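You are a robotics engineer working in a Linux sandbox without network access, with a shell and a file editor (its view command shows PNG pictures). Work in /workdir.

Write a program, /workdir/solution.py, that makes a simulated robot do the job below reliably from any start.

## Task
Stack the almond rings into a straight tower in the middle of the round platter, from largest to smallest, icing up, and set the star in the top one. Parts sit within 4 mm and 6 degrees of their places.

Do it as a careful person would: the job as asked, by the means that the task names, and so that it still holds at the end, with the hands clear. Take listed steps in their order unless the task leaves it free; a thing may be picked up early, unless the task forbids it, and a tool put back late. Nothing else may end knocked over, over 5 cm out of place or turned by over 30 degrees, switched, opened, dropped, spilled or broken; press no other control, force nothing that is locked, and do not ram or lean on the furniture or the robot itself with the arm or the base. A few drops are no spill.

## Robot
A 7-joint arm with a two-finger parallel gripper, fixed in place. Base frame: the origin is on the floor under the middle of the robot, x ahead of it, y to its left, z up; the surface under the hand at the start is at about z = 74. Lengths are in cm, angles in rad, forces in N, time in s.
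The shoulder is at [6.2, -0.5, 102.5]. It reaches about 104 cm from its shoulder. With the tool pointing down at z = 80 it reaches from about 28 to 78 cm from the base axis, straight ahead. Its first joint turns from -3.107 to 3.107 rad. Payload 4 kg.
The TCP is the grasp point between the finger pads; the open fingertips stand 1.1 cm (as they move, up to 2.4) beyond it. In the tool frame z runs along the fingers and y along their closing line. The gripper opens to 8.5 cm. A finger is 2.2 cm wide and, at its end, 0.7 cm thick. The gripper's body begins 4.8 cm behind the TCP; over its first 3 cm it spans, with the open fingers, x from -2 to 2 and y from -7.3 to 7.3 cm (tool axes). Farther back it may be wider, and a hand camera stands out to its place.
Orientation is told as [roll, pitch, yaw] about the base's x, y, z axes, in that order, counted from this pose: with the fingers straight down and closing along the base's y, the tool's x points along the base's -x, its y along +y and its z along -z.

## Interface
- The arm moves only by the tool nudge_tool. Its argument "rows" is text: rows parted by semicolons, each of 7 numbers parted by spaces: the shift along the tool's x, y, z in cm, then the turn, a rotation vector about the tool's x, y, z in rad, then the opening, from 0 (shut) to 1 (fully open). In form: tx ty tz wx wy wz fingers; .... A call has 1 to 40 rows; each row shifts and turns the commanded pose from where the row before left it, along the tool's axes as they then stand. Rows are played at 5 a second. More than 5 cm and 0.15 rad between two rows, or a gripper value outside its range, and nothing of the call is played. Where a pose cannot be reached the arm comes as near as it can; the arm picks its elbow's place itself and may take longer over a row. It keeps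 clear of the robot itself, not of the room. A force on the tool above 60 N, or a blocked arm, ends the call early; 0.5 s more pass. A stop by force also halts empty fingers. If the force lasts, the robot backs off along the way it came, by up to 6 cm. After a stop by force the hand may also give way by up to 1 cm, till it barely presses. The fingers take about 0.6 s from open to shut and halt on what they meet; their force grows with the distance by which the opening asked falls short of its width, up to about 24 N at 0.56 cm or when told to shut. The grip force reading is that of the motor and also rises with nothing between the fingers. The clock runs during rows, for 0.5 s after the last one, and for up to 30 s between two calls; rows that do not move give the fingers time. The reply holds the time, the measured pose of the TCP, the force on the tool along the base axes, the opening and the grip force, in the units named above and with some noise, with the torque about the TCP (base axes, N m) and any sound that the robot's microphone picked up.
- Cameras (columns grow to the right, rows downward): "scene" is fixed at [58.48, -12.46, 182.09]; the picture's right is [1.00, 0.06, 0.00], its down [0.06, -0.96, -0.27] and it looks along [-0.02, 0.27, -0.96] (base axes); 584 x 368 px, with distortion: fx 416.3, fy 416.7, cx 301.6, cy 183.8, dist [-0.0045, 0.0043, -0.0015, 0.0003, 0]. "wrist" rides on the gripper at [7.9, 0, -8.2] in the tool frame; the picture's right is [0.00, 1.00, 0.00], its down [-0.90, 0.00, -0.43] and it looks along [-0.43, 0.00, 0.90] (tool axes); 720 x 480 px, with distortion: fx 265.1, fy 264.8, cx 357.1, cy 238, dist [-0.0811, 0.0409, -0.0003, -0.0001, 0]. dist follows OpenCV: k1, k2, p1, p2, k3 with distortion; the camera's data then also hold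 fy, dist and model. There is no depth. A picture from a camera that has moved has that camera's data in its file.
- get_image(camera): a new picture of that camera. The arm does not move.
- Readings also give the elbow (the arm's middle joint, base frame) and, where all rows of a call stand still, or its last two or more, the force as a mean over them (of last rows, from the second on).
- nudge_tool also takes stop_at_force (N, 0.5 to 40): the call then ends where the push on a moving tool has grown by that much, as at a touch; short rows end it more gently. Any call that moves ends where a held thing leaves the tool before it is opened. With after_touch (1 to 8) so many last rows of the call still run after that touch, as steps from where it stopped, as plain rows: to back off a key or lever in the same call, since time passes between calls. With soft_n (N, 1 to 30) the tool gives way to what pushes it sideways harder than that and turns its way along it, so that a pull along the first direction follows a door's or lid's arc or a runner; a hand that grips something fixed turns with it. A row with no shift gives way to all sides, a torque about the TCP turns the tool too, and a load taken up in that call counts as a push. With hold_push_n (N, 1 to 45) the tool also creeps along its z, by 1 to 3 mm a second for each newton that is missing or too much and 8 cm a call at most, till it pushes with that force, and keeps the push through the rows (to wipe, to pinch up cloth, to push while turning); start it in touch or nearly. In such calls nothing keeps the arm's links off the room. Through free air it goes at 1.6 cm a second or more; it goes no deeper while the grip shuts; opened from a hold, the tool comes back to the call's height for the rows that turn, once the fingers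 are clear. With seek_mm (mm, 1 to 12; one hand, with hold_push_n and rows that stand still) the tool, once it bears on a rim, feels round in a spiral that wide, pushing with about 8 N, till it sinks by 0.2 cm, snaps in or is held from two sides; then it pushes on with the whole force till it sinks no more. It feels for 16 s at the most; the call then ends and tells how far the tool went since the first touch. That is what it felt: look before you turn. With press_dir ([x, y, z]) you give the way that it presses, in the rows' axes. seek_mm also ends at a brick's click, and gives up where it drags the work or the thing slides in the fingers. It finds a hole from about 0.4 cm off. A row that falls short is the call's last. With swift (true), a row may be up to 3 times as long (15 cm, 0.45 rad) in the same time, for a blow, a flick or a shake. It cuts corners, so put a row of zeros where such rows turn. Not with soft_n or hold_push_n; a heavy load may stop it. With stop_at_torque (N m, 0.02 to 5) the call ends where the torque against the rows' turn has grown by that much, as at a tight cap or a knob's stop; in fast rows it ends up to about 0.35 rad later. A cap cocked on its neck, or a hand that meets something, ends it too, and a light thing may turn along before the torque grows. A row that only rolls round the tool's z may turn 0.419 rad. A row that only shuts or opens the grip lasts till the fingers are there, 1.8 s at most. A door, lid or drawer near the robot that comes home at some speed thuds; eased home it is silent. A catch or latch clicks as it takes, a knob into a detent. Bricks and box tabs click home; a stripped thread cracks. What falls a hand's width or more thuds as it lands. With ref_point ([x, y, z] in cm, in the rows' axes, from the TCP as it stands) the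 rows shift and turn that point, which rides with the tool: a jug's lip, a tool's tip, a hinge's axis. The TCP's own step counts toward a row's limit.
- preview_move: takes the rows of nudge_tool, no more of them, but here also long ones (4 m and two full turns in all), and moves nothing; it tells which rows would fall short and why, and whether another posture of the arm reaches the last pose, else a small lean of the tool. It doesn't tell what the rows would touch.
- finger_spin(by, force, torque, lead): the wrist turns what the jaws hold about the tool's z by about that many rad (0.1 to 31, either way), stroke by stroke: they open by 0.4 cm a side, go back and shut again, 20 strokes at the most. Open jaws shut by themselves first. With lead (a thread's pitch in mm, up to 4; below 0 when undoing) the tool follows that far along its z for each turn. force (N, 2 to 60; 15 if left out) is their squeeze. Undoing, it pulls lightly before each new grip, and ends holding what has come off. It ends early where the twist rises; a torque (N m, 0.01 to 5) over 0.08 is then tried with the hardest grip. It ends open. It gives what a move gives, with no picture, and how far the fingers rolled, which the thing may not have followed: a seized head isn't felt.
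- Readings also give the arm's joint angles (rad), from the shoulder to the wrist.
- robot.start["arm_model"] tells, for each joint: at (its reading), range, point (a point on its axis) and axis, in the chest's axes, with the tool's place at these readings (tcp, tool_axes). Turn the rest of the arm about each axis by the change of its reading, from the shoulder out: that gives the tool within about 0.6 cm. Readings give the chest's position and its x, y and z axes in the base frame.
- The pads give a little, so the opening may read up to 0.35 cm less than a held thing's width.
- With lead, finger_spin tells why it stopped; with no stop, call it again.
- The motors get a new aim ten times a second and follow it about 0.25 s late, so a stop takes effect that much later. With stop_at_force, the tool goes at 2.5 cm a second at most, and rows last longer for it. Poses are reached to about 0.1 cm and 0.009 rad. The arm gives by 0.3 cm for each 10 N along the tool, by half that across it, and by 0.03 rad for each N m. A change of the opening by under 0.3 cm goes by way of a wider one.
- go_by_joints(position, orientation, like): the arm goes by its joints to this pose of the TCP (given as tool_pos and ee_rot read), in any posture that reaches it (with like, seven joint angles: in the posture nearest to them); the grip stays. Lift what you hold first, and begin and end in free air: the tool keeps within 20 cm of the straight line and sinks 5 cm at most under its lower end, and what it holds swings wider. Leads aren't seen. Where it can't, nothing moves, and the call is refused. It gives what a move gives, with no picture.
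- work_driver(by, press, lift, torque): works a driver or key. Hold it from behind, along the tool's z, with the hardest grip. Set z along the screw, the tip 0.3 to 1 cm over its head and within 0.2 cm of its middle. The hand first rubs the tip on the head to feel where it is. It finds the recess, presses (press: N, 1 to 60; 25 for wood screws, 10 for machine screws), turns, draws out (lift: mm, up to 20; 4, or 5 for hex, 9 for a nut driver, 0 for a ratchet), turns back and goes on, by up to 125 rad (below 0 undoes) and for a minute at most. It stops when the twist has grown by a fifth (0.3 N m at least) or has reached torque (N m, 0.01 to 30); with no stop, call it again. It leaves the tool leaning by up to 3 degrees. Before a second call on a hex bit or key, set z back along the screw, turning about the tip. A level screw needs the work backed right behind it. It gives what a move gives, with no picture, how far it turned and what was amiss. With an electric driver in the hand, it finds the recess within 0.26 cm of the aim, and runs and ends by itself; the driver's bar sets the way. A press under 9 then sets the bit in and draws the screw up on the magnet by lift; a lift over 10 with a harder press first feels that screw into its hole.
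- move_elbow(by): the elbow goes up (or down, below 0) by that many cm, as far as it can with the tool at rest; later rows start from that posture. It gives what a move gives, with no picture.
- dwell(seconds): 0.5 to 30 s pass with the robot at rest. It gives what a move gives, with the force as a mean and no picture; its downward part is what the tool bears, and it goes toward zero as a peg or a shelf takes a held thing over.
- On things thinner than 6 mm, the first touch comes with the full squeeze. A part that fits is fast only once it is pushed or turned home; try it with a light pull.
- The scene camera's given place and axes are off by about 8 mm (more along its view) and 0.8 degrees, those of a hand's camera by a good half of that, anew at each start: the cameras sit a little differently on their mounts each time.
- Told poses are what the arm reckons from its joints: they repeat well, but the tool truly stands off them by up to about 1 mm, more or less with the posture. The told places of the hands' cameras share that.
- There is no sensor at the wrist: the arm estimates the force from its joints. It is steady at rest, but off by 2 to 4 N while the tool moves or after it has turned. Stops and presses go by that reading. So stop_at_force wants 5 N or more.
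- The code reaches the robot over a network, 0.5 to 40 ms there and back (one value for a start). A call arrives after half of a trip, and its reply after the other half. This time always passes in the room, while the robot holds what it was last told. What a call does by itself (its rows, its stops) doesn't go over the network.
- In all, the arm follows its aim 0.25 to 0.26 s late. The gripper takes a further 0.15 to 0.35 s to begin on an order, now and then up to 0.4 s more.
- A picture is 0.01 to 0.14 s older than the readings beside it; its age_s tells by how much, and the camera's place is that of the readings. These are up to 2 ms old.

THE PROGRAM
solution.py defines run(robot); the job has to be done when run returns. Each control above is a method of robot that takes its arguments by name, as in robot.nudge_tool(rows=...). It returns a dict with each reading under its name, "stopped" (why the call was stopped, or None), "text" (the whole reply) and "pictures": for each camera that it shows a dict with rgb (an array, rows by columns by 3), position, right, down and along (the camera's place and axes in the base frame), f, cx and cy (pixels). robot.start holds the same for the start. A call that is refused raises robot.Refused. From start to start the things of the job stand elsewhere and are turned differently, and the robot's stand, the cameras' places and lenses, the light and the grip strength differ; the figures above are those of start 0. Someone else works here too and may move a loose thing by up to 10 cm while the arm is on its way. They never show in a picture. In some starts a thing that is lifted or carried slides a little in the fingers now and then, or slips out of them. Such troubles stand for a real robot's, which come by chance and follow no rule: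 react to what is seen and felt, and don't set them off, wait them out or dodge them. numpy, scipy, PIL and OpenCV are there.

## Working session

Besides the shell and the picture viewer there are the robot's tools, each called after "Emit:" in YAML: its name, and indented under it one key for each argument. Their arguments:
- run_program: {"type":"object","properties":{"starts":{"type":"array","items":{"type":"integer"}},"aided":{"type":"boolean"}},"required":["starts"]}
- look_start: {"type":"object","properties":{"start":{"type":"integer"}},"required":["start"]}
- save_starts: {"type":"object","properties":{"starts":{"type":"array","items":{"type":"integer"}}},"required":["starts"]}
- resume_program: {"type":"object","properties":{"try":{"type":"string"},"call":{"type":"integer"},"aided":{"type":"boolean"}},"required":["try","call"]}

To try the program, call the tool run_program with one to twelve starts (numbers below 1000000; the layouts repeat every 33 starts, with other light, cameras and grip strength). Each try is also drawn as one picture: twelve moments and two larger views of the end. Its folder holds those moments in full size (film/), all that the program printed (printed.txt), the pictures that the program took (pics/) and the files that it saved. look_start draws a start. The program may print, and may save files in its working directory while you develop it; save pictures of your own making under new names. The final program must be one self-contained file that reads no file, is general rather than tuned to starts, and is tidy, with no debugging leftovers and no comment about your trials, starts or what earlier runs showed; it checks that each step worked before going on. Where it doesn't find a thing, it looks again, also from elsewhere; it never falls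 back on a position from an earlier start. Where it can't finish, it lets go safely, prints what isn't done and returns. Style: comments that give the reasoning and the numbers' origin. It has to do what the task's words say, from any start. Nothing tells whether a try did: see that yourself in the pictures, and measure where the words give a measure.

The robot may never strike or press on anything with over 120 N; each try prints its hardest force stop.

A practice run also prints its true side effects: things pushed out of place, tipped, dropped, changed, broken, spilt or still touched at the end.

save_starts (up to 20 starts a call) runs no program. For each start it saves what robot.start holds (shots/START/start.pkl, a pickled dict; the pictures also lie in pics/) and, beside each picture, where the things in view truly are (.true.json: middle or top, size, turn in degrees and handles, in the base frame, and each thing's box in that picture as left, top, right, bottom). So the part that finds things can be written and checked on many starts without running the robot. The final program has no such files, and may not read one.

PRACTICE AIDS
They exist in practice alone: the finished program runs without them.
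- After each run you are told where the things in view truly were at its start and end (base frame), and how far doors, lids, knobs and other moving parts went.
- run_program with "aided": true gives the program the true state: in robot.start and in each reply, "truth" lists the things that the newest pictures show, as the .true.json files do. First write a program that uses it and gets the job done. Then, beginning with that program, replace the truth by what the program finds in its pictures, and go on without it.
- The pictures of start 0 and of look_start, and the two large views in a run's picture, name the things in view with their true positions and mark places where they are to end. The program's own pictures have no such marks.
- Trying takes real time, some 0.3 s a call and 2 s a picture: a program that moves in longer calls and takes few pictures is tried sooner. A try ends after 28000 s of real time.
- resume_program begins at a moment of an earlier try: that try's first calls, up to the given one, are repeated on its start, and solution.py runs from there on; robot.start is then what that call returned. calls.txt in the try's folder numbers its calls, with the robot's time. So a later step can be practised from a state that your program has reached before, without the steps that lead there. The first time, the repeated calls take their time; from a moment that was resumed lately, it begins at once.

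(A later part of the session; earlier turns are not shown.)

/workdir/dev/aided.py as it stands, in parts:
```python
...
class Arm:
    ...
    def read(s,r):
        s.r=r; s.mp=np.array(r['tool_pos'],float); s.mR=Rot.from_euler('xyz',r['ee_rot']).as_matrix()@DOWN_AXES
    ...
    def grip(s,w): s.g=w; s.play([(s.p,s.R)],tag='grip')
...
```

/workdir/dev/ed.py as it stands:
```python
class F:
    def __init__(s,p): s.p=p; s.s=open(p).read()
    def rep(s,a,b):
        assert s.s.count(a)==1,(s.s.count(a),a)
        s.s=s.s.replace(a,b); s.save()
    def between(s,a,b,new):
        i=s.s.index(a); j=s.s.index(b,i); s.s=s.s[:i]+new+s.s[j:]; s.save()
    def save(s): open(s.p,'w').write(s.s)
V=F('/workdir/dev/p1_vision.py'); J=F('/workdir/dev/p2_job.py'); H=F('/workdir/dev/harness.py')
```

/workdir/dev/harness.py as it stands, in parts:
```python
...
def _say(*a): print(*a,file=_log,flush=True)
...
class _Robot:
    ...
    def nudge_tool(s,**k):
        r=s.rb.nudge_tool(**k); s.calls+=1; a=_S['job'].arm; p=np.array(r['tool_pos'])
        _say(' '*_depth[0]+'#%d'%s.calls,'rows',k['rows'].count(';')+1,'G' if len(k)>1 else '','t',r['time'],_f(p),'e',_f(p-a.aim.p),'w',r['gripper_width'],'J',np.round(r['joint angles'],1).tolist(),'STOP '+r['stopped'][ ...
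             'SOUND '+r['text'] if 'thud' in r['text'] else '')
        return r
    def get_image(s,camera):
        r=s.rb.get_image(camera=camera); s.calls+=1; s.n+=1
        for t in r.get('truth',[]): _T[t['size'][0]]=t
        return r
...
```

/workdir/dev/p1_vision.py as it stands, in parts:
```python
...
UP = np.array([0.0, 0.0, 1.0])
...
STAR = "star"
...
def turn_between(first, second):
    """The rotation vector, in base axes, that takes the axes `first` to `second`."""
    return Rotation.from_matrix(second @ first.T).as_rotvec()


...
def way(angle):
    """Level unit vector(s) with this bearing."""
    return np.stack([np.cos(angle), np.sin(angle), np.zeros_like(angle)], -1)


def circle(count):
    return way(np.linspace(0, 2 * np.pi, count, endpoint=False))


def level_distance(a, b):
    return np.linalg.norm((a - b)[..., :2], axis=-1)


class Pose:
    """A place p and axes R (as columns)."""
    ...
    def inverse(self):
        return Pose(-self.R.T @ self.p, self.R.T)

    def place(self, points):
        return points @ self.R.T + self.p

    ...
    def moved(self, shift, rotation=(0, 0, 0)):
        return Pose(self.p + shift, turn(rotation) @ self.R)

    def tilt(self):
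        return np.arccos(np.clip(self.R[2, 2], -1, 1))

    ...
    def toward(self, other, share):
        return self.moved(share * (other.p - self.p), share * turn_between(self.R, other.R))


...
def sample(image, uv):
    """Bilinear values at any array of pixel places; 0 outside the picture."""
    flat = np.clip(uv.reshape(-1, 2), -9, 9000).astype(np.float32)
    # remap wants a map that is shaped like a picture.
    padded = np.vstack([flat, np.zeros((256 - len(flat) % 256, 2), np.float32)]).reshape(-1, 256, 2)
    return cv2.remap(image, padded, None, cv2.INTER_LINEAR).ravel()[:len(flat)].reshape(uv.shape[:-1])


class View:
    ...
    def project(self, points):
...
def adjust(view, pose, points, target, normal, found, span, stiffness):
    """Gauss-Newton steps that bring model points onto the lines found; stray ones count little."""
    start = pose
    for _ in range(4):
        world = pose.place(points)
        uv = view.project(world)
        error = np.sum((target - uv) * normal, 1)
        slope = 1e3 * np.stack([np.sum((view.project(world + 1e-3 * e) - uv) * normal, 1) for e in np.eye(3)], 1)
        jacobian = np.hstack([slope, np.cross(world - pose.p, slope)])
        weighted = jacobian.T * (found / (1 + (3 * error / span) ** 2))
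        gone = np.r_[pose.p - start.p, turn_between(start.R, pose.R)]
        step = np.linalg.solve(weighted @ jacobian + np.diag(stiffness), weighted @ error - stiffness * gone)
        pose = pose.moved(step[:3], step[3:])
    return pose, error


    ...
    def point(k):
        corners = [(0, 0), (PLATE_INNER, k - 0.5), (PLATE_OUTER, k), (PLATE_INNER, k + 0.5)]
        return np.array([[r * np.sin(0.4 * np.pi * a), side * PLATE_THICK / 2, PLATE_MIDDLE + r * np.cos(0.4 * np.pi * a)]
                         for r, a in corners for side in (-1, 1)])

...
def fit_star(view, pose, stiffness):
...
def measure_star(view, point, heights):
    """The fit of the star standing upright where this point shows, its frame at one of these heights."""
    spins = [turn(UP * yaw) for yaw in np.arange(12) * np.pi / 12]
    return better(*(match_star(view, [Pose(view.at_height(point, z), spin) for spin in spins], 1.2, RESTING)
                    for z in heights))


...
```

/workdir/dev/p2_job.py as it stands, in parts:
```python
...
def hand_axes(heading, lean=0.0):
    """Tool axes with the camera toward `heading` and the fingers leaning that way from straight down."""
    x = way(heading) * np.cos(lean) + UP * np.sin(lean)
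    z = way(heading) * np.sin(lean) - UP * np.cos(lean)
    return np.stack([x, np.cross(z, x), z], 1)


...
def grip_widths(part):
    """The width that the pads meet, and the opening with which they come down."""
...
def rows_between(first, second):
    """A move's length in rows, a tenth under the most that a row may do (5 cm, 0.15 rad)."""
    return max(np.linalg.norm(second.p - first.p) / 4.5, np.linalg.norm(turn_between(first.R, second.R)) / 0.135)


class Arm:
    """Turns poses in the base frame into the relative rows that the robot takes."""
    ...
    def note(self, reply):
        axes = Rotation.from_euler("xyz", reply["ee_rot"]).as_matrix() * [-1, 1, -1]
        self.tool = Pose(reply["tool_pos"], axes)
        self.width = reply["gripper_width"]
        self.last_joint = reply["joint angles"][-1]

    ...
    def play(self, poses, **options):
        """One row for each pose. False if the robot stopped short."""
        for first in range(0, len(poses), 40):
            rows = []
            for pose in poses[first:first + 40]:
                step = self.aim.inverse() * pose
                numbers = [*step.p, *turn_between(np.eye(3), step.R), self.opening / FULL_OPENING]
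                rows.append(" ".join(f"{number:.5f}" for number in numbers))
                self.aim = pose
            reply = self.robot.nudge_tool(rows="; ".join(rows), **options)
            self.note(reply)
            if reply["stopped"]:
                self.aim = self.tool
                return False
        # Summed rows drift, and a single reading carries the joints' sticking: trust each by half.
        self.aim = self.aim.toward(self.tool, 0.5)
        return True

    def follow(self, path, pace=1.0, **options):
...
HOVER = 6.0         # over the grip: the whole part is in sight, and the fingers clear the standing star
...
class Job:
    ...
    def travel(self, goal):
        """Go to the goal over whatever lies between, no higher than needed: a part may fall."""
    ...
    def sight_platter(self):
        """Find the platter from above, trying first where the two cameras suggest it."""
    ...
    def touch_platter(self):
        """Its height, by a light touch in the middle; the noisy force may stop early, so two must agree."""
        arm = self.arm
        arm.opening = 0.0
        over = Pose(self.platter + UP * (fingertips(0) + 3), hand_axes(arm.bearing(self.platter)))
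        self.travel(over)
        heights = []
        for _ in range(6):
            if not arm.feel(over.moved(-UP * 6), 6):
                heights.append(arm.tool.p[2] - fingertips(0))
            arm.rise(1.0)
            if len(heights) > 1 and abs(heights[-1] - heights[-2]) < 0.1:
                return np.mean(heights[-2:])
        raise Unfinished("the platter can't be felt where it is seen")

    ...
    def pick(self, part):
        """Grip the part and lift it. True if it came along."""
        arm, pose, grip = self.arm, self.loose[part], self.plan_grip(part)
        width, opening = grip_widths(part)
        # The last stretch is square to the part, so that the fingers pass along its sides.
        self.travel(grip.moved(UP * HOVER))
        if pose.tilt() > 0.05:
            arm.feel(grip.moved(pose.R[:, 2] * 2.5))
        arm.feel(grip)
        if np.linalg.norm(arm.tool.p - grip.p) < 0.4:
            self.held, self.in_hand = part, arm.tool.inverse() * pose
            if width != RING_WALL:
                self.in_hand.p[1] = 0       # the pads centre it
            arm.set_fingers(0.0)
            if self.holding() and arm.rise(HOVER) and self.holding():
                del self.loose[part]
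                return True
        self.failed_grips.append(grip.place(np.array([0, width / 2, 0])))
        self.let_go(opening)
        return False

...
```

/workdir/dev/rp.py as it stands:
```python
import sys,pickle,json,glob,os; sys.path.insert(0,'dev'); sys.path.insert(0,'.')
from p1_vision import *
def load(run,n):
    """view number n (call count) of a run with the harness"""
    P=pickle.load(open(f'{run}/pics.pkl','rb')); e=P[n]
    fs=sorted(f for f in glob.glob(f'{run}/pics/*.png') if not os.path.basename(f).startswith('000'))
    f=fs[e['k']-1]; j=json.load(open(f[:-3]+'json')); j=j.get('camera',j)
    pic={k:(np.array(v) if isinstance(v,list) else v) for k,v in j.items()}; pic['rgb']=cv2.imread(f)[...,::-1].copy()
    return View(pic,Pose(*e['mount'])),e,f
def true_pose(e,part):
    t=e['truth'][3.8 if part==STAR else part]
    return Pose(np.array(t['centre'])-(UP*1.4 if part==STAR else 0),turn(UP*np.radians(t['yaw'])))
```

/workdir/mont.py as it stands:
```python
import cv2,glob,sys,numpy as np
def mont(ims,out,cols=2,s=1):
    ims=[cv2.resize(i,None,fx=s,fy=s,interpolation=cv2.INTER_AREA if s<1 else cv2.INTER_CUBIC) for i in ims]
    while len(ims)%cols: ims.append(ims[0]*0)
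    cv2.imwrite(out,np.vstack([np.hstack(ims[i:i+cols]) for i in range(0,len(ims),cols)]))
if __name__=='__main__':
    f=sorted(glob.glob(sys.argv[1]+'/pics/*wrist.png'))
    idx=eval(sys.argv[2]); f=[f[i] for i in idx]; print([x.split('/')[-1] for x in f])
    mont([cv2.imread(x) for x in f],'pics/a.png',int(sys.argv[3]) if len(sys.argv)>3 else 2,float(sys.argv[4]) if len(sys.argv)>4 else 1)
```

View /workdir/runs/008_start35/film.png

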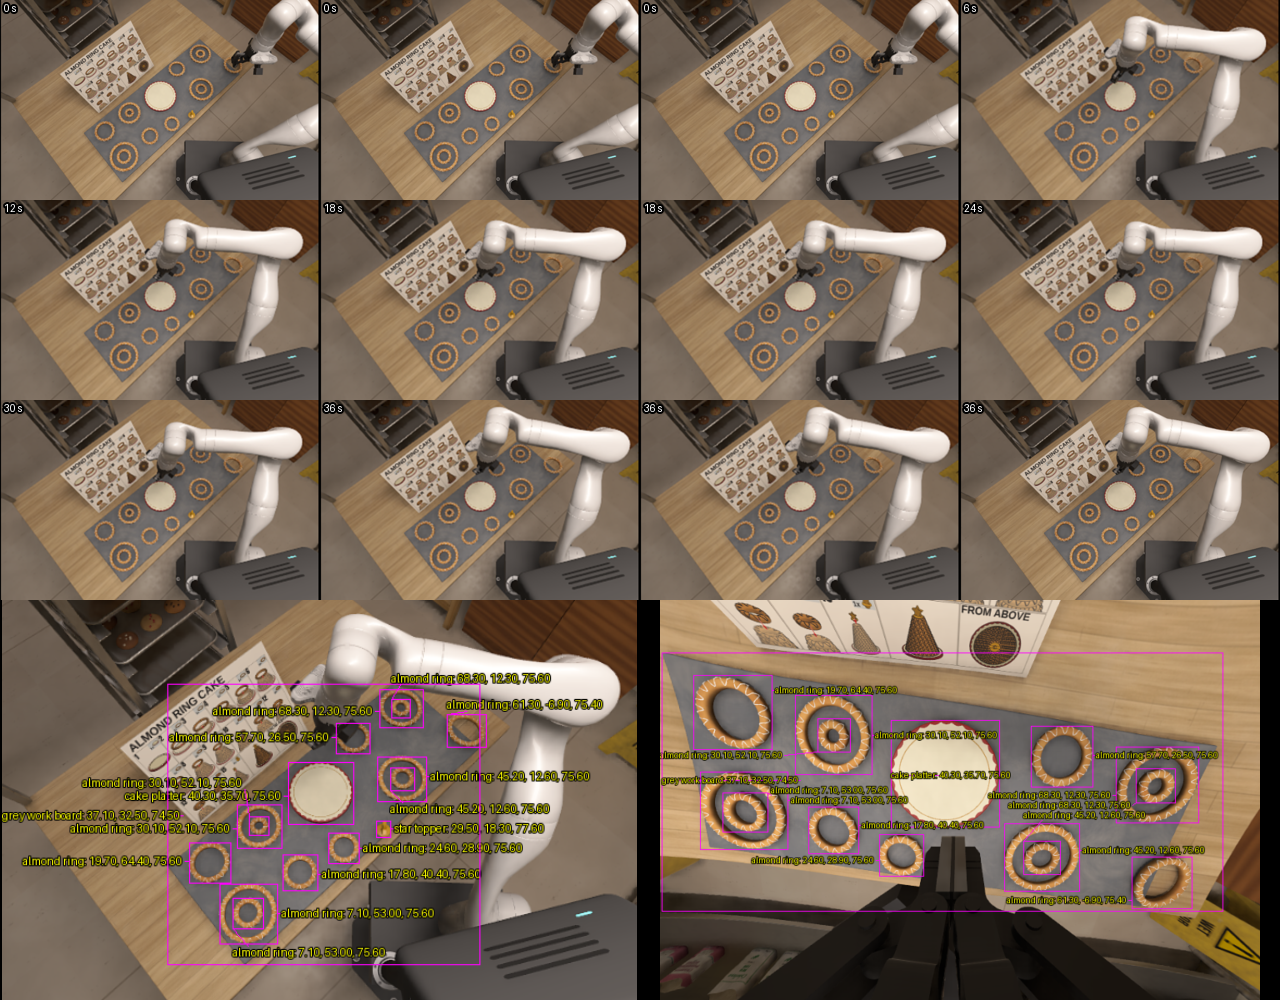

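```bash
cd /workdir; sed -n '83,118p' runs/008_start43/log.txt | grep -v "_star" | sed 's/ J \[[^]]*\]//' | cut -c1-150; for s in 34 43 53 60 61 65 69 71 78 82 91; do echo -n "$s: "; grep -m1 "^#3" runs/008_start$s/log.txt | grep -o "J \[.*\]" | tr '\n' ' '; grep "^calibrate" runs/008_start$s/log.txt | sed 's/.*\] \([0-9.]*\) ERR/\1 ERR/' | tr '\n' ' '; python3 - <<E
import re,numpy as np
J=np.array([eval(x) for x in re.findall(r'J (\[[^]]*\])',open('runs/008_start$s/log.txt').read())]); print(J.min(0),J.max(0))
E
done; python3 - <<'E'
import sys; sys.path.insert(0,'/workdir/dev')
from rp import *
from mont import mont
run='runs/008_start43'; ns=[n for n in sorted(pickle.load(open(run+'/pics.pkl','rb'))) if n>=47][:4]; print(ns)
mont([cv2.imread(load(run,n)[2]) for n in ns],'pics/a.png',2,.8); print(load(run,47)[1]['truth'][13.8])
E
```

```text
  find_fallen_ring V49 13.80 75.61 [49.92, -15.04, 78.01] -> Fit(None m0.00 s0.00)  12.3s
  #50 rows 35  t 133.8 [51.26, -9.02, 88.54] e [-0.06, -0.02, -0.04] w 3.0  
  find_rings V51 (..) 75.61 -> {8.2}  2.6s
  find_fallen_ring V51 13.80 75.61 [49.92, -15.04, 78.01] -> Fit(P(44.30 -24.22 77.05 t12.0) m0.97 s1.00) ERR [-0.1, -0.02, 0.05] truetilt 12 13.9s
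 search -> None  45.2s
 #52 rows 9  t 153.2 [47.23, -19.49, 86.26] e [-0.01, -0.04, -0.04] w 3.0  
 find_rings V53 (..) 75.61 -> {6.6 8.2 12.2}  2.7s
 measure_ring V53 13.80 P(44.30 -24.22 77.05 t12.0) -> Fit(P(44.30 -24.23 77.01 t12.1) m0.95 s0.91) ERR [-0.1, -0.03, 0.01] truetilt 12 0.0s
 >pick  13.80
  #54 rows 2  t 157.5 [47.23, -19.48, 86.28] e [-0.01, -0.01, 0.02] w 3.0  
  #55 rows 11 G t 160.3 [46.98, -19.91, 82.72] e [0.03, 0.0, 0.01] w 3.0  
  #56 rows 8 G t 162.4 [47.27, -19.51, 80.31] e [0.03, -0.04, 0.05] w 3.0  
  #57 rows 1  t 163.6 [47.29, -19.51, 80.32] e [0.04, -0.02, 0.03] w 1.32  
  #58 rows 5  t 165.1 [47.22, -19.55, 86.29] e [-0.05, -0.05, -0.01] w 1.32  
 pick -> True  0.3s
 >deliver  13.80
  #59 rows 6  t 166.9 [52.23, -9.28, 83.05] e [0.02, 0.06, -0.02] w 1.32  
  measure_ring V60 13.80 P(49.93 -14.97 80.96 t0.3) -> Fit(P(49.54 -14.82 80.98 t0.2) m0.95 s0.79) ERR [-0.16, -0.02, -0.02] truetilt 0 0.0s
   fit_platter V60 [49.92, -15.04, 76.21] -> [49.91, -15.03, 76.21] ERR [-0.09, -0.03, 0.01] truetilt 0 0.0s
  platter_stayed  V60 -> True  0.0s
   measure_ring V60 14.60 P(49.99 -15.03 76.79 t0.1) -> Fit(P(49.98 -15.00 76.79 t0.3) m0.90 s0.68) ERR [-0.12, 0.0, -0.01] truetilt 0 0.0s
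  top_stayed  V60 -> True  0.0s
  >set_down  [49.92, -15.04, 78.01]
   #61 rows 7 G t 169.0 [52.67, -9.56, 80.79] e [0.05, -0.06, 0.02] w 1.32  
   measure_ring V62 13.80 P(49.96 -15.10 78.72 t0.2) -> Fit(P(49.95 -15.12 78.69 t0.3) m0.92 s0.80) ERR [-0.15, -0.02, -0.01] truetilt 0 0.0s
   #63 rows 2  t 170.1 [52.62, -9.47, 80.76] e [-0.04, 0.01, -0.04] w 1.32  
   #64 rows 3 G t 171.2 [52.64, -9.44, 80.16] e [-0.02, 0.04, 0.03] w 1.32  
   #65 rows 1  t 172.3 [52.64, -9.45, 80.18] e [-0.01, 0.01, 0.04] w 3.0  
   #66 rows 5  t 173.9 [52.62, -9.46, 86.15] e [-0.02, -0.01, -0.01] w 3.0  
  set_down -> True  0.1s
 deliver -> True  0.2s
 find_rings V67 (..) 75.61 -> {12.2 5.0 10.6 6.6}  2.5s
34: J [0.6, 0.6, -0.4, 1.3, 0.2, 1.1, -0.2] 0.203 ERR [-0.11, 0.02, 0.0] truetilt 0 0.1s [-0.1  0.3 -0.7  0.6 -0.1  0.5 -1.5] [1.3 1.2 0.2 2.  0.6 1.6 1.2]
43: J [-0.8, 0.4, -0.6, 1.6, 0.3, 1.0, -0.2] 0.269 ERR [-0.08, -0.04, 0.01] truetilt 0 0.1s [-1.4  0.2 -1.4  0.6  0.   0.3 -1.6] [ 0.1  1.2 -0.   2.5  0.9  1.6  1.5]
53: J [0.6, 0.7, -0.3, 1.1, 0.2, 1.2, -0.1] 0.215 ERR [-0.15, 0.17, -0.03] truetilt 0 0.1s [-0.   0.4 -0.6  0.6 -0.2  0.6 -1.5] [1.2 1.2 0.2 2.  0.5 1.7 1.3]
60: J [-0.8, 0.4, -0.6, 1.6, 0.3, 1.0, -0.2] 0.264 ERR [0.01, -0.06, -0.02] truetilt 0 0.1s [-1.5  0.1 -1.4  0.6  0.   0.4 -1.6] [ 0.   1.3 -0.1  2.4  0.9  1.7  1.2]
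61: J [-0.7, 0.3, -0.7, 1.7, 0.3, 1.0, -0.2] 0.271 ERR [-0.05, -0.16, 0.0] truetilt 0 0.1s [-1.6  0.1 -1.5  0.9  0.1  0.5 -1.8] [ 0.1  1.2 -0.1  2.4  1.2  1.5  0.9]
65: J [0.7, 0.8, 0.6, 0.9, -0.4, 1.3, 0.2] 0.185 ERR [0.13, -0.03, 0.01] truetilt 0 0.1s [-0.   0.3  0.2  0.5 -0.7  0.3 -1.1] [ 1.4  1.3  0.9  1.8 -0.2  1.8  1.7]
69: J [0.4, 0.7, -0.3, 1.0, 0.2, 1.3, -0.1] 0.291 ERR [0.27, 0.06, -0.04] truetilt 0 0.1s [-0.1  0.4 -0.6  0.6 -0.1  0.4 -1.5] [1.  1.3 0.1 1.8 0.5 1.8 1.2]
71: J [0.4, 0.4, -0.3, 1.5, 0.2, 1.1, -0.1] 0.331 ERR [0.05, 0.04, -0.06] truetilt 0 0.2s [-0.3  0.2 -0.7  0.6 -0.1  0.4 -1.5] [1.2 1.2 0.2 2.2 0.5 1.5 1.2]
78: J [0.5, 0.7, -0.3, 1.1, 0.2, 1.2, -0.1] 0.240 ERR [0.01, 0.04, 0.02] truetilt 0 0.1s [-0.1  0.4 -0.6  0.6 -0.1  0.6 -1.5] [1.2 1.2 0.1 2.  0.5 1.7 1.5]
82: J [0.6, 0.5, -0.2, 1.3, 0.1, 1.1, -0.1] 0.224 ERR [0.09, 0.07, 0.01] truetilt 0 0.1s [-0.1  0.3 -0.6  0.6 -0.2  0.5 -1.4] [1.3 1.2 0.3 2.1 0.4 1.5 1.2]
91: J [0.5, 0.7, -0.4, 1.0, 0.3, 1.3, -0.1] 0.166 ERR [0.12, -0.05, 0.02] truetilt 0 0.1s [-0.1  0.5 -0.7  0.6 -0.1  0.6 -1.5] [1.1 1.2 0.1 1.8 0.6 1.8 1.5]
[47, 49, 51, 53]
{'name': 'almond ring', 'centre': [44.4, -24.2, 77.0], 'size': [13.8, 13.8, 1.2], 'yaw': -40.0, 'tilt': 12, 'foot_top_z': [74.8, 79.2]}
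```

View /workdir/pics/a.png

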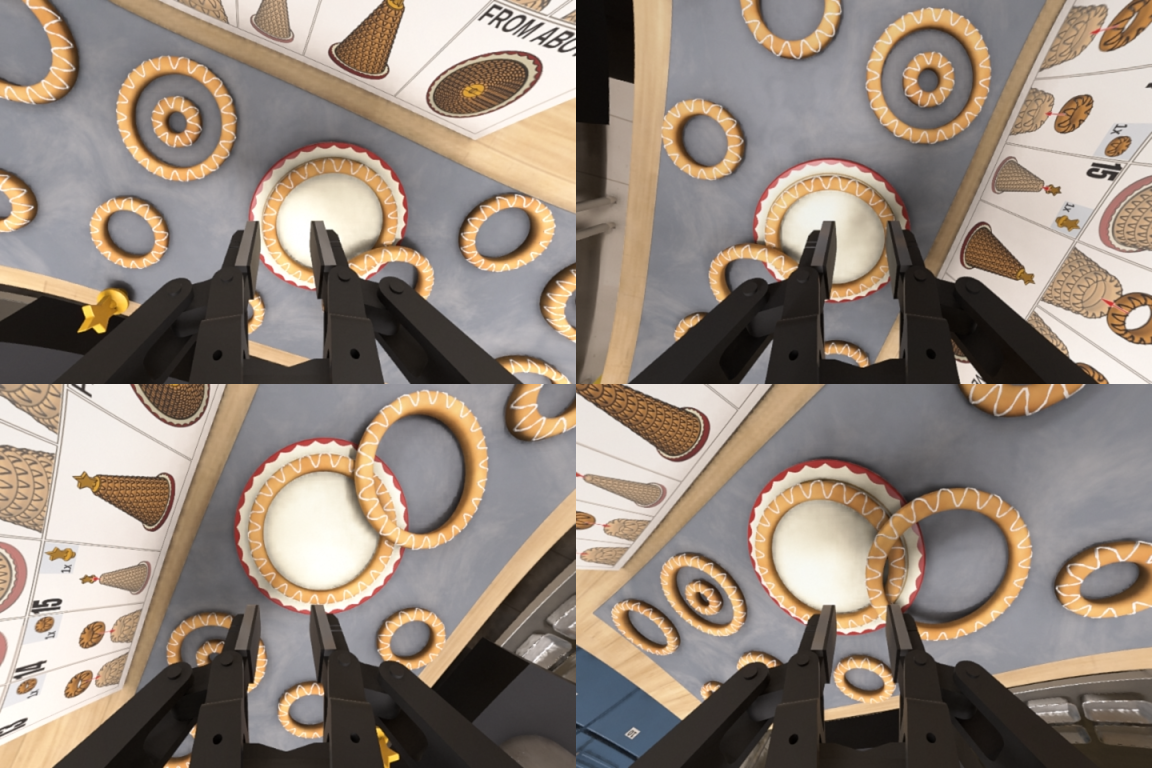

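```bash
cd /workdir; cat > dev/t8.py <<'E'
from rp import *
import glob
for run in sorted(glob.glob('runs/00[78]_*')):
    P=pickle.load(open(run+'/pics.pkl','rb')); ns=sorted(P)
    if len(ns)<20: continue
    out=[]
    v,e,f=load(run,ns[-4]); t=true_pose(e,STAR)
    for dz in (0,-1,1):
        r=measure_star(v,t.p+[.2,.2,0],[t.p[2]+dz]); fr=fit_star(v,r.pose,np.array([2,2,2,1e5,1e5,50.])); fr=fit_star(v,fr.pose,np.array([2,2,2,1e5,1e5,50.]))
        out.append('%d: m%.2f e%.2f free z%.2f'%(dz,r.match,level_distance(r.pose.p,t.p),fr.pose.p[2]-t.p[2]))
    inner=t.place(np.r_[circle(12)*1.4+UP*.45]); g=np.median(sample(v.gold,v.project(inner)))
    v,e,f=load(run,ns[-1]); t=true_pose(e,STAR); r=measure_star(v,t.p,[t.p[2]])
    g2=np.median(sample(v.gold,v.project(t.place(circle(12)*1.4+UP*.45))))
    # the tower without a star: the picture after the last ring
    v,e,f=load(run,ns[-5]); r0=measure_star(v,t.p,[t.p[2]]); g0=np.median(sample(v.gold,v.project(t.place(circle(12)*1.4+UP*.45))))
    print(run[-7:],' | '.join(out),'gold %.2f || set m%.2f gold %.2f; none m%.2f gold %.2f'%(g,r.match,g2,r0.match,g0))
E
python3 dev/t8.py; grep -h "match_star" runs/008*/log.txt | awk '{print $7,$8,$10,$11,$12}' | tr '\n' ';'; grep -h "measure_ring" runs/008*/log.txt | grep -o " m[01]\.[0-9]*" | sort | uniq -c | head -12 | tr '\n' ' '
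```

```text
start33 0: m0.81 e0.14 free z0.04 | -1: m0.49 e0.48 free z0.02 | 1: m0.49 e0.58 free z0.02 gold 0.37 || set m0.68 gold 0.37; none m0.00 gold 0.15
start41 0: m0.83 e0.17 free z0.08 | -1: m0.41 e0.45 free z0.16 | 1: m0.61 e0.35 free z0.09 gold 0.38 || set m0.90 gold 0.39; none m0.00 gold 0.15
start34 0: m0.85 e0.04 free z0.02 | -1: m0.43 e0.58 free z0.02 | 1: m0.55 e0.52 free z0.04 gold 0.34 || set m0.83 gold 0.37; none m0.00 gold 0.00
start43 0: m0.93 e0.07 free z0.13 | -1: m0.34 e0.67 free z0.13 | 1: m0.60 e0.55 free z0.14 gold 0.35 || set m0.65 gold 0.38; none m0.00 gold 0.00
start53 0: m0.95 e0.24 free z0.09 | -1: m0.42 e0.34 free z0.08 | 1: m0.64 e0.48 free z0.12 gold 0.41 || set m0.82 gold 0.40; none m0.00 gold 0.12
start60 0: m0.90 e0.11 free z0.06 | -1: m0.42 e0.75 free z0.08 | 1: m0.53 e0.39 free z0.07 gold 0.40 || set m0.75 gold 0.41; none m0.00 gold 0.18
start61 0: m0.89 e0.17 free z0.12 | -1: m0.43 e0.54 free z0.11 | 1: m0.55 e0.62 free z0.13 gold 0.38 || set m0.67 gold 0.39; none m0.00 gold 0.16
start65 0: m0.78 e0.14 free z0.17 | -1: m0.48 e0.42 free z0.17 | 1: m0.56 e0.64 free z0.17 gold 0.35 || set m0.78 gold 0.38; none m0.00 gold 0.00
start69 0: m0.91 e0.31 free z0.05 | -1: m0.47 e0.48 free z0.04 | 1: m0.55 e0.84 free z0.06 gold 0.35 || set m0.82 gold 0.37; none m0.00 gold 0.00
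start71 0: m0.86 e0.17 free z0.00 | -1: m0.44 e0.51 free z0.00 | 1: m0.52 e0.68 free z0.00 gold 0.38 || set m0.78 gold 0.38; none m0.00 gold 0.18
start78 0: m0.87 e0.09 free z0.05 | -1: m0.44 e0.51 free z0.05 | 1: m0.50 e0.68 free z0.05 gold 0.37 || set m0.70 gold 0.39; none m0.00 gold 0.18
start82 0: m0.89 e0.21 free z0.01 | -1: m0.51 e0.43 free z-0.00 | 1: m0.57 e0.77 free z0.01 gold 0.37 || set m0.77 gold 0.38; none m0.00 gold 0.19
start91 0: m0.86 e0.08 free z0.15 | -1: m0.53 e0.61 free z0.15 | 1: m0.49 e0.62 free z0.13 gold 0.35 || set m0.70 gold 0.37; none m0.00 gold 0.13
m1.00 s0.39) [-0.05, -0.05, 0.04];m0.84 s0.39) [-0.12, -0.0, 0.05];m0.93 s0.39) [-0.13, 0.02, 0.02];m0.84 s0.37) [-0.13, 0.08, 0.05];m0.92 s0.46) [-0.06, 0.1, -0.02];m0.93 s0.45) [0.01, 0.12, -0.02];m0.82 s0.40) [0.03, -0.06, 0.01];m0.75 s0.44) [-0.02, 0.01, 0.05];m0.93 s0.38) [-0.05, -0.23, 0.07];m0.83 s0.38) [-0.02, -0.28, 0.08];m0.63 s0.50) [0.17, -0.1, 0.03];m0.62 s0.52) [0.18, -0.07, -0.03];m0.93 s0.37) [0.33, 0.04, 0.03];m0.86 s0.36) [0.23, 0.1, -0.08];m0.98 s0.36) [0.18, 0.01, -0.03];m0.81 s0.35) [0.2, 0.14, -0.07];m0.87 s0.45) [-0.08, 0.12, 0.03];m0.77 s0.44) [-0.05, 0.13, 0.04];m0.71 s0.49) [0.13, -0.03, 0.01];m0.86 s0.40) [0.13, -0.07, -0.02];m0.78 s0.37) [0.01, -0.04, -0.05];m0.82 s0.37) [0.02, -0.01, 0.06];      1  m0.00       1  m0.06       1  m0.08       1  m0.16       3  m0.83       1  m0.84       3  m0.85       1  m0.86       3  m0.87       5  m0.88       5  m0.89      21  m0.90 
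```

```bash
cd /workdir; python3 - <<'E'
import sys; sys.path.insert(0,'/workdir/dev')
from ed import *
J.rep('''            if reply["stopped"]:
                self.aim = self.tool
                return False
        # Summed rows drift, and a single reading carries the joints' sticking: trust each by half.
        self.aim = self.aim.toward(self.tool, 0.5)
        return True
''','''            # A row that falls short ends the call too, with no reason given.
            if reply["stopped"] or rows_between(self.aim, self.tool) > 0.35:
                self.aim = self.tool
                return False
        # Summed rows drift, and a reading carries up to 1.5 mm of the joints' sticking: within that,
        # each is trusted by half.
        self.aim = self.aim.toward(self.tool, 0.5 if np.linalg.norm(self.aim.p - self.tool.p) < 0.2 else 1.0)
        return True

    def straighten(self):
        """Take the plain posture, elbow up, well above the table.

        The arm may start with its shoulder turned back to front. Rows can't undo that, and would
        soon run the first joint into its end.
        """
        here = self.bearing(self.tool.p)
        for radius, turned in product((40, 34, 46), (0, 0.4, -0.4)):
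            bearing = here + turned
            position = self.shoulder + radius * way(bearing) + UP * 5
            orientation = Rotation.from_matrix(hand_axes(bearing) * TOLD_AXES).as_euler("xyz")
            try:
                self.note(self.robot.go_by_joints(position=position.tolist(), orientation=orientation.tolist(),
                                                  like=[float(bearing), 0.3, 0, 1.5, 0, 1.3, 0]))
            except self.robot.Refused:
                continue
            self.aim = self.tool
            return
''')
J.rep('''        axes = Rotation.from_euler("xyz", reply["ee_rot"]).as_matrix() * [-1, 1, -1]
        self.tool = Pose(reply["tool_pos"], axes)
''','''        self.tool = Pose(reply["tool_pos"], Rotation.from_euler("xyz", reply["ee_rot"]).as_matrix() * TOLD_AXES)
''')
J.rep('''LEANS = ''','''TOLD_AXES = [-1, 1, -1]     # signs of the tool's axes where roll, pitch and yaw read zero
LEANS = ''')
J.rep('''        for _ in range(4):
            view = self.sight_platter()
''','''        self.arm.straighten()
        for _ in range(4):
            view = self.sight_platter()
''')
J.rep('''        self.travel(over)
        heights = []
        for _ in range(6):
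''','''        heights = []
        for _ in range(6 if self.travel(over) else 0):
''')
J.rep('''        # The last stretch is square to the part, so that the fingers pass along its sides.
        self.travel(grip.moved(UP * HOVER))
        if pose.tilt()''','''        if not self.travel(grip.moved(UP * HOVER)):
            return False
        # The last stretch is square to the part, so that the fingers pass along its sides.
        if pose.tilt()''')
H.rep('''    def get_image(s,camera):''','''    def go_by_joints(s,**k):
        s.calls+=1
        try: r=s.rb.go_by_joints(**k)
        except s.Refused as e: _say('REFUSED',e); raise
        _say('joints',np.round(s.start['joint angles'],1).tolist(),'->',np.round(r['joint angles'],1).tolist(),r['time'],r['stopped']); return r
    def get_image(s,camera):''')
E
cat > dev/chaos.py <<'E'


# ===== chaos: open the fingers somewhere along a lift or carry =====
_rng=np.random.default_rng(); _dropped=Counter()
_carry=Job.carry; _play=Arm.play
def carry(self,point):
    if CHAOS(self.held,_dropped[self.held]) and self.held not in self.tower and point[2]>self.platter[2]+.3:
        _dropped[self.held]+=1; _S['drop']=self.held
    return _carry(self,point)
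def play(self,poses,**o):
    part=_S.pop('drop',None)
    if part is None: return _play(self,poses,**o)
    poses=poses[:40]; k=int(_rng.integers(0,len(poses)-1)); rows=[]; aim=self.aim; _S['at']=poses[min(k+1,len(poses)-1)].p-_S['job'].platter
    for i,pose in enumerate(poses):
        st=aim.inverse()*pose; aim=pose
        rows.append(' '.join('%.5f'%v for v in [*st.p,*turn_between(np.eye(3),st.R),0 if i<k else min(1,(grip_widths(part)[0]+1.1)/8.5)]))
    self.aim=aim; self.note(self.robot.nudge_tool(rows=';'.join(rows),swift=False)); self.aim=self.tool
    self.robot.get_image(camera='scene'); self.robot.get_image(camera='wrist')
    t=_T[3.8 if part==STAR else part]
    _say('DROP',part,'k',k,len(poses),'at r%.0f z%.0f'%(np.hypot(*_S['at'][:2]),_S['at'][2]),'-> r%.1f z%.1f tilt %s'%(level_distance(np.array(t['centre']),_S['job'].platter),t['centre'][2],t['tilt']))
    _S['job'].held=None
    return False
Job.carry=carry; Arm.play=play
E
cat > build.sh <<'E'
#!/bin/bash
cd /workdir
cat dev/p1_vision.py dev/p2_job.py > solution.py
if [ "$1" != final ]; then cat dev/harness.py >> solution.py; fi
if [ "$1" = chaos ]; then cat dev/chaos.py >> solution.py; echo "CHAOS=lambda part,n: $2" >> solution.py; fi
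python3 -m py_compile solution.py && wc -l solution.py
E
./build.sh chaos "n<1 and (part==STAR or part<11)"
```

```text
1324 solution.py
```

Emit:
run_program:
  starts: [35,36,37,39,40,42]
  aided: true

```text
start 35: the program ran to its end; ended at 898 s after 337 calls; force stops 0; side effects: none; picture: runs/009_start35/film.png
truly, at the start (base frame, cm): cake platter middle [40.3, 35.7, 75.6], turned -46.0 degrees; almond ring middle [7.1, 53.0, 75.6], turned -46.0 degrees; almond ring middle [45.2, 12.6, 75.6], turned -9.0 degrees; almond ring middle [68.3, 12.3, 75.6], turned 28.0 degrees; almond ring middle [30.1, 52.1, 75.6], turned 65.0 degrees; almond ring middle [61.3, -6.9, 75.4], turned -127.0 degrees; almond ring middle [19.7, 64.4, 75.6], turned 139.0 degrees; almond ring middle [57.7, 26.5, 75.6], turned -74.0 degrees; almond ring middle [17.8, 40.4, 75.6], turned -147.0 degrees; almond ring middle [24.6, 28.9, 75.6], turned -110.0 degrees; almond ring middle [7.1, 53.0, 75.6], turned -73.0 degrees; almond ring middle [45.2, 12.6, 75.6], turned -36.0 degrees; almond ring middle [68.3, 12.3, 75.6], turned 1.0 degrees; almond ring middle [30.1, 52.1, 75.6], turned 38.0 degrees; star topper middle [29.5, 18.3, 77.6], turned 178.0 degrees
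truly, at the end (base frame, cm): cake platter middle [40.3, 35.7, 75.6], turned -46.0 degrees; almond ring middle [40.4, 35.7, 76.8], turned -90.0 degrees; almond ring middle [40.4, 35.7, 78.0], turned 12.0 degrees; almond ring middle [40.4, 35.7, 79.2], turned 63.0 degrees; almond ring middle [40.4, 35.7, 80.4], turned 61.0 degrees; almond ring middle [40.4, 35.7, 81.6], turned -107.0 degrees; almond ring middle [40.4, 35.7, 82.8], turned 117.0 degrees; almond ring middle [40.4, 35.7, 84.0], turned -54.0 degrees; almond ring middle [40.4, 35.7, 85.2], turned 175.0 degrees; almond ring middle [40.4, 35.7, 86.4], turned -118.0 degrees; almond ring middle [40.4, 35.7, 87.6], turned -128.0 degrees; almond ring middle [40.3, 35.8, 88.8], turned -3.0 degrees; almond ring middle [49.0, 26.6, 75.6], turned 65.0 degrees; almond ring middle [30.1, 52.1, 75.6], turned 38.0 degrees; star topper middle [29.5, 18.3, 77.6], turned 178.0 degrees
Stopped: the 5.8 cm ring is nowhere to be seen.
Not in place: the 5.8 cm ring, the 5.0 cm ring, the star.
attempts {10.6: 2, 9.8: 2, 9.0: 2, 8.2: 2, 7.4: 2, 6.6: 2, 5.8: 2} searches 10 doubted set() cpu 410

start 36: the program ran to its end; ended at 449 s after 160 calls; force stops 0; side effects: none; picture: runs/009_start36/film.png
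truly, at the start (base frame, cm): cake platter middle [57.6, 33.3, 75.6], turned -44.0 degrees; almond ring middle [23.7, 49.2, 75.6], turned -44.0 degrees; almond ring middle [63.4, 10.4, 75.6], turned -7.0 degrees; almond ring middle [86.5, 11.1, 75.6], turned 30.0 degrees; almond ring middle [46.7, 49.3, 75.6], turned 67.0 degrees; almond ring middle [76.7, -2.2, 75.6], turned -149.0 degrees; almond ring middle [35.8, 61.1, 75.6], turned 141.0 degrees; almond ring middle [74.5, 23.4, 75.6], turned 178.0 degrees; almond ring middle [34.9, 37.0, 75.6], turned -145.0 degrees; almond ring middle [43.8, 22.8, 75.6], turned 23.0 degrees; almond ring middle [23.7, 49.2, 75.6], turned -71.0 degrees; almond ring middle [63.4, 10.4, 75.6], turned -34.0 degrees; almond ring middle [86.5, 11.1, 75.6], turned 3.0 degrees; almond ring middle [46.7, 49.3, 75.6], turned 40.0 degrees; star topper middle [51.2, 17.9, 77.6], turned -44.0 degrees
truly, at the end (base frame, cm): cake platter middle [57.6, 33.3, 75.6], turned -44.0 degrees; almond ring middle [57.7, 33.3, 76.8], turned -73.0 degrees; almond ring middle [57.7, 33.3, 78.0], turned 5.0 degrees; almond ring middle [57.7, 33.3, 79.2], turned 57.0 degrees; almond ring middle [57.6, 33.3, 80.4], turned 43.0 degrees; almond ring middle [57.7, 33.3, 81.6], turned -124.0 degrees; almond ring middle [57.6, 33.1, 82.8], turned 103.0 degrees; almond ring middle [64.3, 29.1, 79.5], turned 177.0 degrees; almond ring middle [34.9, 37.0, 75.6], turned -145.0 degrees; almond ring middle [43.8, 22.8, 75.6], turned 23.0 degrees; almond ring middle [23.7, 49.2, 75.6], turned -71.0 degrees; almond ring middle [63.4, 10.4, 75.6], turned -34.0 degrees; almond ring middle [86.5, 11.1, 75.6], turned 3.0 degrees; almond ring middle [46.7, 49.3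, 75.6], turned 40.0 degrees; star topper middle [51.2, 17.9, 77.6], turned -44.0 degrees; ring cake leaflet middle [82.1, 46.4, 87.3], turned -41.0 degrees
Stopped: the 9.8 cm ring is nowhere to be seen.
Not in place: the 9.8 cm ring, the 9.0 cm ring, the 8.2 cm ring, the 7.4 cm ring, the 6.6 cm ring, the 5.8 cm ring, the 5.0 cm ring, the star.
attempts {10.6: 2, 9.8: 2} searches 4 doubted set() cpu 206

start 37: the program ran to its end; ended at 688 s after 257 calls; force stops 0; side effects: none; picture: runs/009_start37/film.png
truly, at the start (base frame, cm): cake platter middle [49.7, -22.0, 75.6], turned -91.0 degrees; almond ring middle [38.2, 13.7, 75.6], turned -91.0 degrees; almond ring middle [36.9, -41.8, 75.6], turned -54.0 degrees; almond ring middle [53.1, -58.3, 75.6], turned -17.0 degrees; almond ring middle [54.0, -3.1, 75.6], turned 20.0 degrees; almond ring middle [36.1, -58.3, 75.6], turned 57.0 degrees; almond ring middle [55.2, 12.9, 75.6], turned 94.0 degrees; almond ring middle [53.9, -41.1, 75.6], turned 131.0 degrees; almond ring middle [37.0, -2.8, 75.6], turned 168.0 degrees; almond ring middle [33.8, -15.8, 75.6], turned -155.0 degrees; almond ring middle [38.2, 13.7, 75.6], turned -118.0 degrees; almond ring middle [36.9, -41.8, 75.6], turned -81.0 degrees; almond ring middle [53.1, -58.3, 75.6], turned -44.0 degrees; almond ring middle [54.0, -3.1, 75.6], turned -7.0 degrees; star topper middle [31.1, -26.0, 77.6], turned 27.0 degrees; grey work board middle [45.2, -22.0, 74.5], turned -91.0 degrees
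truly, at the end (base frame, cm): cake platter middle [49.7, -22.0, 75.6], turned -91.0 degrees; almond ring middle [49.8, -22.0, 76.8], turned -134.0 degrees; almond ring middle [49.7, -22.0, 78.0], turned -35.0 degrees; almond ring middle [49.7, -22.0, 79.2], turned -44.0 degrees; almond ring middle [49.7, -22.1, 80.4], turned 5.0 degrees; almond ring middle [49.7, -22.1, 81.6], turned 103.0 degrees; almond ring middle [49.7, -22.0, 82.8], turned 41.0 degrees; almond ring middle [49.8, -22.0, 84.0], turned 155.0 degrees; almond ring middle [49.7, -22.0, 85.2], turned 158.0 degrees; almond ring middle [36.9, -16.6, 75.6], turned -79.0 degrees; almond ring middle [38.2, 13.7, 75.6], turned -118.0 degrees; almond ring middle [36.9, -41.8, 75.6], turned -81.0 degrees; almond ring middle [53.1, -58.3, 75.6], turned -44.0 degrees; almond ring middle [54.0, -3.1, 75.6], turned -7.0 degrees; star topper middle [31.1, -26.0, 77.6], turned 27.0 degrees
Stopped: the 8.2 cm ring is nowhere to be seen.
Not in place: the 8.2 cm ring, the 7.4 cm ring, the 6.6 cm ring, the 5.8 cm ring, the 5.0 cm ring, the star.
attempts {10.6: 2, 9.8: 2, 9.0: 2, 8.2: 2} searches 7 doubted set() cpu 310

start 39: the program ran to its end; ended at 688 s after 243 calls; force stops 0; side effects: none; picture: runs/009_start39/film.png
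truly, at the start (base frame, cm): cake platter middle [52.4, 38.2, 75.6], turned -46.0 degrees; almond ring middle [19.2, 55.6, 75.6], turned -46.0 degrees; almond ring middle [57.1, 15.1, 75.6], turned -9.0 degrees; almond ring middle [80.3, 14.8, 75.6], turned 28.0 degrees; almond ring middle [42.2, 54.7, 75.6], turned 65.0 degrees; almond ring middle [68.2, 2.8, 75.6], turned 102.0 degrees; almond ring middle [31.9, 67.0, 75.6], turned 139.0 degrees; almond ring middle [68.8, 27.6, 75.6], turned 176.0 degrees; almond ring middle [29.9, 43.0, 75.6], turned -147.0 degrees; almond ring middle [39.7, 30.4, 75.6], turned -43.0 degrees; almond ring middle [19.2, 55.6, 75.6], turned -73.0 degrees; almond ring middle [57.1, 15.1, 75.6], turned -36.0 degrees; almond ring middle [80.3, 14.8, 75.6], turned 1.0 degrees; almond ring middle [42.2, 54.7, 75.6], turned 38.0 degrees; star topper middle [42.2, 20.8, 77.6], turned -143.0 degrees; grey work board middle [49.1, 35.1, 74.5], turned -46.0 degrees
truly, at the end (base frame, cm): cake platter middle [52.4, 38.2, 75.6], turned -46.0 degrees; almond ring middle [52.4, 38.3, 76.8], turned -68.0 degrees; almond ring middle [52.4, 38.2, 78.0], turned -4.0 degrees; almond ring middle [52.3, 38.3, 79.2], turned -8.0 degrees; almond ring middle [52.4, 38.2, 80.4], turned 44.0 degrees; almond ring middle [52.4, 38.2, 81.6], turned 142.0 degrees; almond ring middle [52.4, 38.2, 82.8], turned 146.0 degrees; almond ring middle [52.5, 38.2, 84.0], turned -62.0 degrees; almond ring middle [52.4, 38.2, 85.2], turned -174.0 degrees; almond ring middle [46.8, 35.7, 83.9], turned -58.0 degrees; almond ring middle [19.2, 55.6, 75.6], turned -73.0 degrees; almond ring middle [57.1, 15.1, 75.6], turned -36.0 degrees; almond ring middle [80.3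, 14.8, 75.6], turned 1.0 degrees; star topper middle [42.2, 20.8, 77.6], turned -143.0 degrees
Stopped: the 8.2 cm ring is nowhere to be seen.
Not in place: the 8.2 cm ring, the 7.4 cm ring, the 6.6 cm ring, the 5.8 cm ring, the 5.0 cm ring, the star.
attempts {10.6: 2, 9.8: 2, 9.0: 2, 8.2: 2} searches 6 doubted set() cpu 324

start 40: the program ran to its end; ended at 444 s after 174 calls; force stops 0; side effects: none; picture: runs/009_start40/film.png
truly, at the start (base frame, cm): cake platter middle [45.9, 38.9, 75.6], turned -45.0 degrees; almond ring middle [12.4, 55.5, 75.6], turned -45.0 degrees; almond ring middle [51.3, 15.9, 75.6], turned -8.0 degrees; almond ring middle [74.4, 16.2, 75.6], turned 29.0 degrees; almond ring middle [35.3, 55.2, 75.6], turned 66.0 degrees; almond ring middle [62.6, 3.9, 75.6], turned 103.0 degrees; almond ring middle [24.7, 67.2, 75.6], turned 140.0 degrees; almond ring middle [62.6, 28.7, 75.6], turned 177.0 degrees; almond ring middle [20.8, 43.8, 75.6], turned 50.0 degrees; almond ring middle [30.4, 31.8, 75.6], turned -109.0 degrees; almond ring middle [12.4, 55.5, 75.6], turned -72.0 degrees; almond ring middle [51.3, 15.9, 75.6], turned -35.0 degrees; almond ring middle [74.4, 16.2, 75.6], turned 2.0 degrees; almond ring middle [35.3, 55.2, 75.6], turned 39.0 degrees; star topper middle [38.0, 26.0, 77.6], turned 146.0 degrees; grey work board middle [42.8, 35.7, 74.5], turned -45.0 degrees
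truly, at the end (base frame, cm): cake platter middle [45.9, 38.9, 75.6], turned -45.0 degrees; almond ring middle [46.0, 38.9, 76.8], turned -84.0 degrees; almond ring middle [46.0, 39.0, 78.0], turned 14.0 degrees; almond ring middle [46.0, 38.9, 79.2], turned 54.0 degrees; almond ring middle [46.0, 39.0, 80.4], turned 45.0 degrees; almond ring middle [45.9, 39.0, 81.6], turned 148.0 degrees; almond ring middle [46.0, 39.0, 82.8], turned 118.0 degrees; almond ring middle [51.6, 36.0, 80.9], turned -146.0 degrees; almond ring middle [20.8, 43.8, 75.6], turned 50.0 degrees; almond ring middle [30.4, 31.8, 75.6], turned -109.0 degrees; almond ring middle [12.4, 55.5, 75.6], turned -72.0 degrees; almond ring middle [51.3, 15.9, 75.6], turned -35.0 degrees; almond ring middle [74.4, 16.2, 75.6], turned 2.0 degrees; almond ring middle [35.4, 55.1, 75.6], turned 39.0 degrees; star topper middle [38.0, 26.0, 77.6], turned 146.0 degrees
Stopped: the 9.8 cm ring is nowhere to be seen.
Not in place: the 9.8 cm ring, the 9.0 cm ring, the 8.2 cm ring, the 7.4 cm ring, the 6.6 cm ring, the 5.8 cm ring, the 5.0 cm ring, the star.
attempts {10.6: 2, 9.8: 2} searches 4 doubted set() cpu 191

start 42: the program ran to its end; ended at 708 s after 316 calls; force stops 0; side effects: none; picture: runs/009_start42/film.png
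truly, at the start (base frame, cm): cake platter middle [58.1, 25.6, 75.6], turned -44.0 degrees; almond ring middle [24.3, 41.8, 75.6], turned -44.0 degrees; almond ring middle [63.7, 2.7, 75.6], turned -7.0 degrees; almond ring middle [86.8, 3.2, 75.6], turned 30.0 degrees; almond ring middle [47.3, 41.8, 75.6], turned 67.0 degrees; almond ring middle [75.2, -9.1, 75.6], turned 104.0 degrees; almond ring middle [36.5, 53.6, 75.6], turned 141.0 degrees; almond ring middle [74.8, 15.6, 75.6], turned 178.0 degrees; almond ring middle [35.4, 29.6, 75.6], turned -145.0 degrees; almond ring middle [42.6, 18.4, 75.6], turned -108.0 degrees; almond ring middle [24.3, 41.8, 75.6], turned -71.0 degrees; almond ring middle [63.7, 2.7, 75.6], turned -34.0 degrees; almond ring middle [86.8, 3.2, 75.6], turned 3.0 degrees; almond ring middle [47.3, 41.8, 75.6], turned 40.0 degrees; star topper middle [51.6, 10.3, 77.6], turned -44.0 degrees; grey work board middle [55.0, 22.4, 74.5], turned -44.0 degrees
truly, at the end (base frame, cm): cake platter middle [58.1, 25.6, 75.6], turned -44.0 degrees; almond ring middle [58.2, 25.6, 76.8], turned -91.0 degrees; almond ring middle [58.1, 25.7, 78.0], turned 20.0 degrees; almond ring middle [58.1, 25.7, 79.2], turned 40.0 degrees; almond ring middle [58.1, 25.6, 80.4], turned 43.0 degrees; almond ring middle [58.2, 25.7, 81.6], turned 134.0 degrees; almond ring middle [58.2, 25.7, 82.8], turned 91.0 degrees; almond ring middle [58.1, 25.7, 84.0], turned 117.0 degrees; almond ring middle [58.1, 25.7, 85.2], turned -158.0 degrees; almond ring middle [58.2, 25.7, 86.4], turned -133.0 degrees; almond ring middle [58.1, 25.6, 87.6], turned -113.0 degrees; almond ring middle [58.1, 25.7, 88.8], turned -19.0 degrees; almond ring middle [68.8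, 15.6, 75.6], turned 27.0 degrees; almond ring middle [47.3, 41.8, 75.6], turned 40.0 degrees; star topper middle [51.6, 10.3, 77.6], turned -44.0 degrees
Stopped: the 5.8 cm ring is nowhere to be seen.
Not in place: the 5.8 cm ring, the 5.0 cm ring, the star.
attempts {10.6: 2, 9.8: 2, 9.0: 2, 8.2: 2, 7.4: 2, 6.6: 2, 5.8: 2} searches 9 doubted set() cpu 260
```

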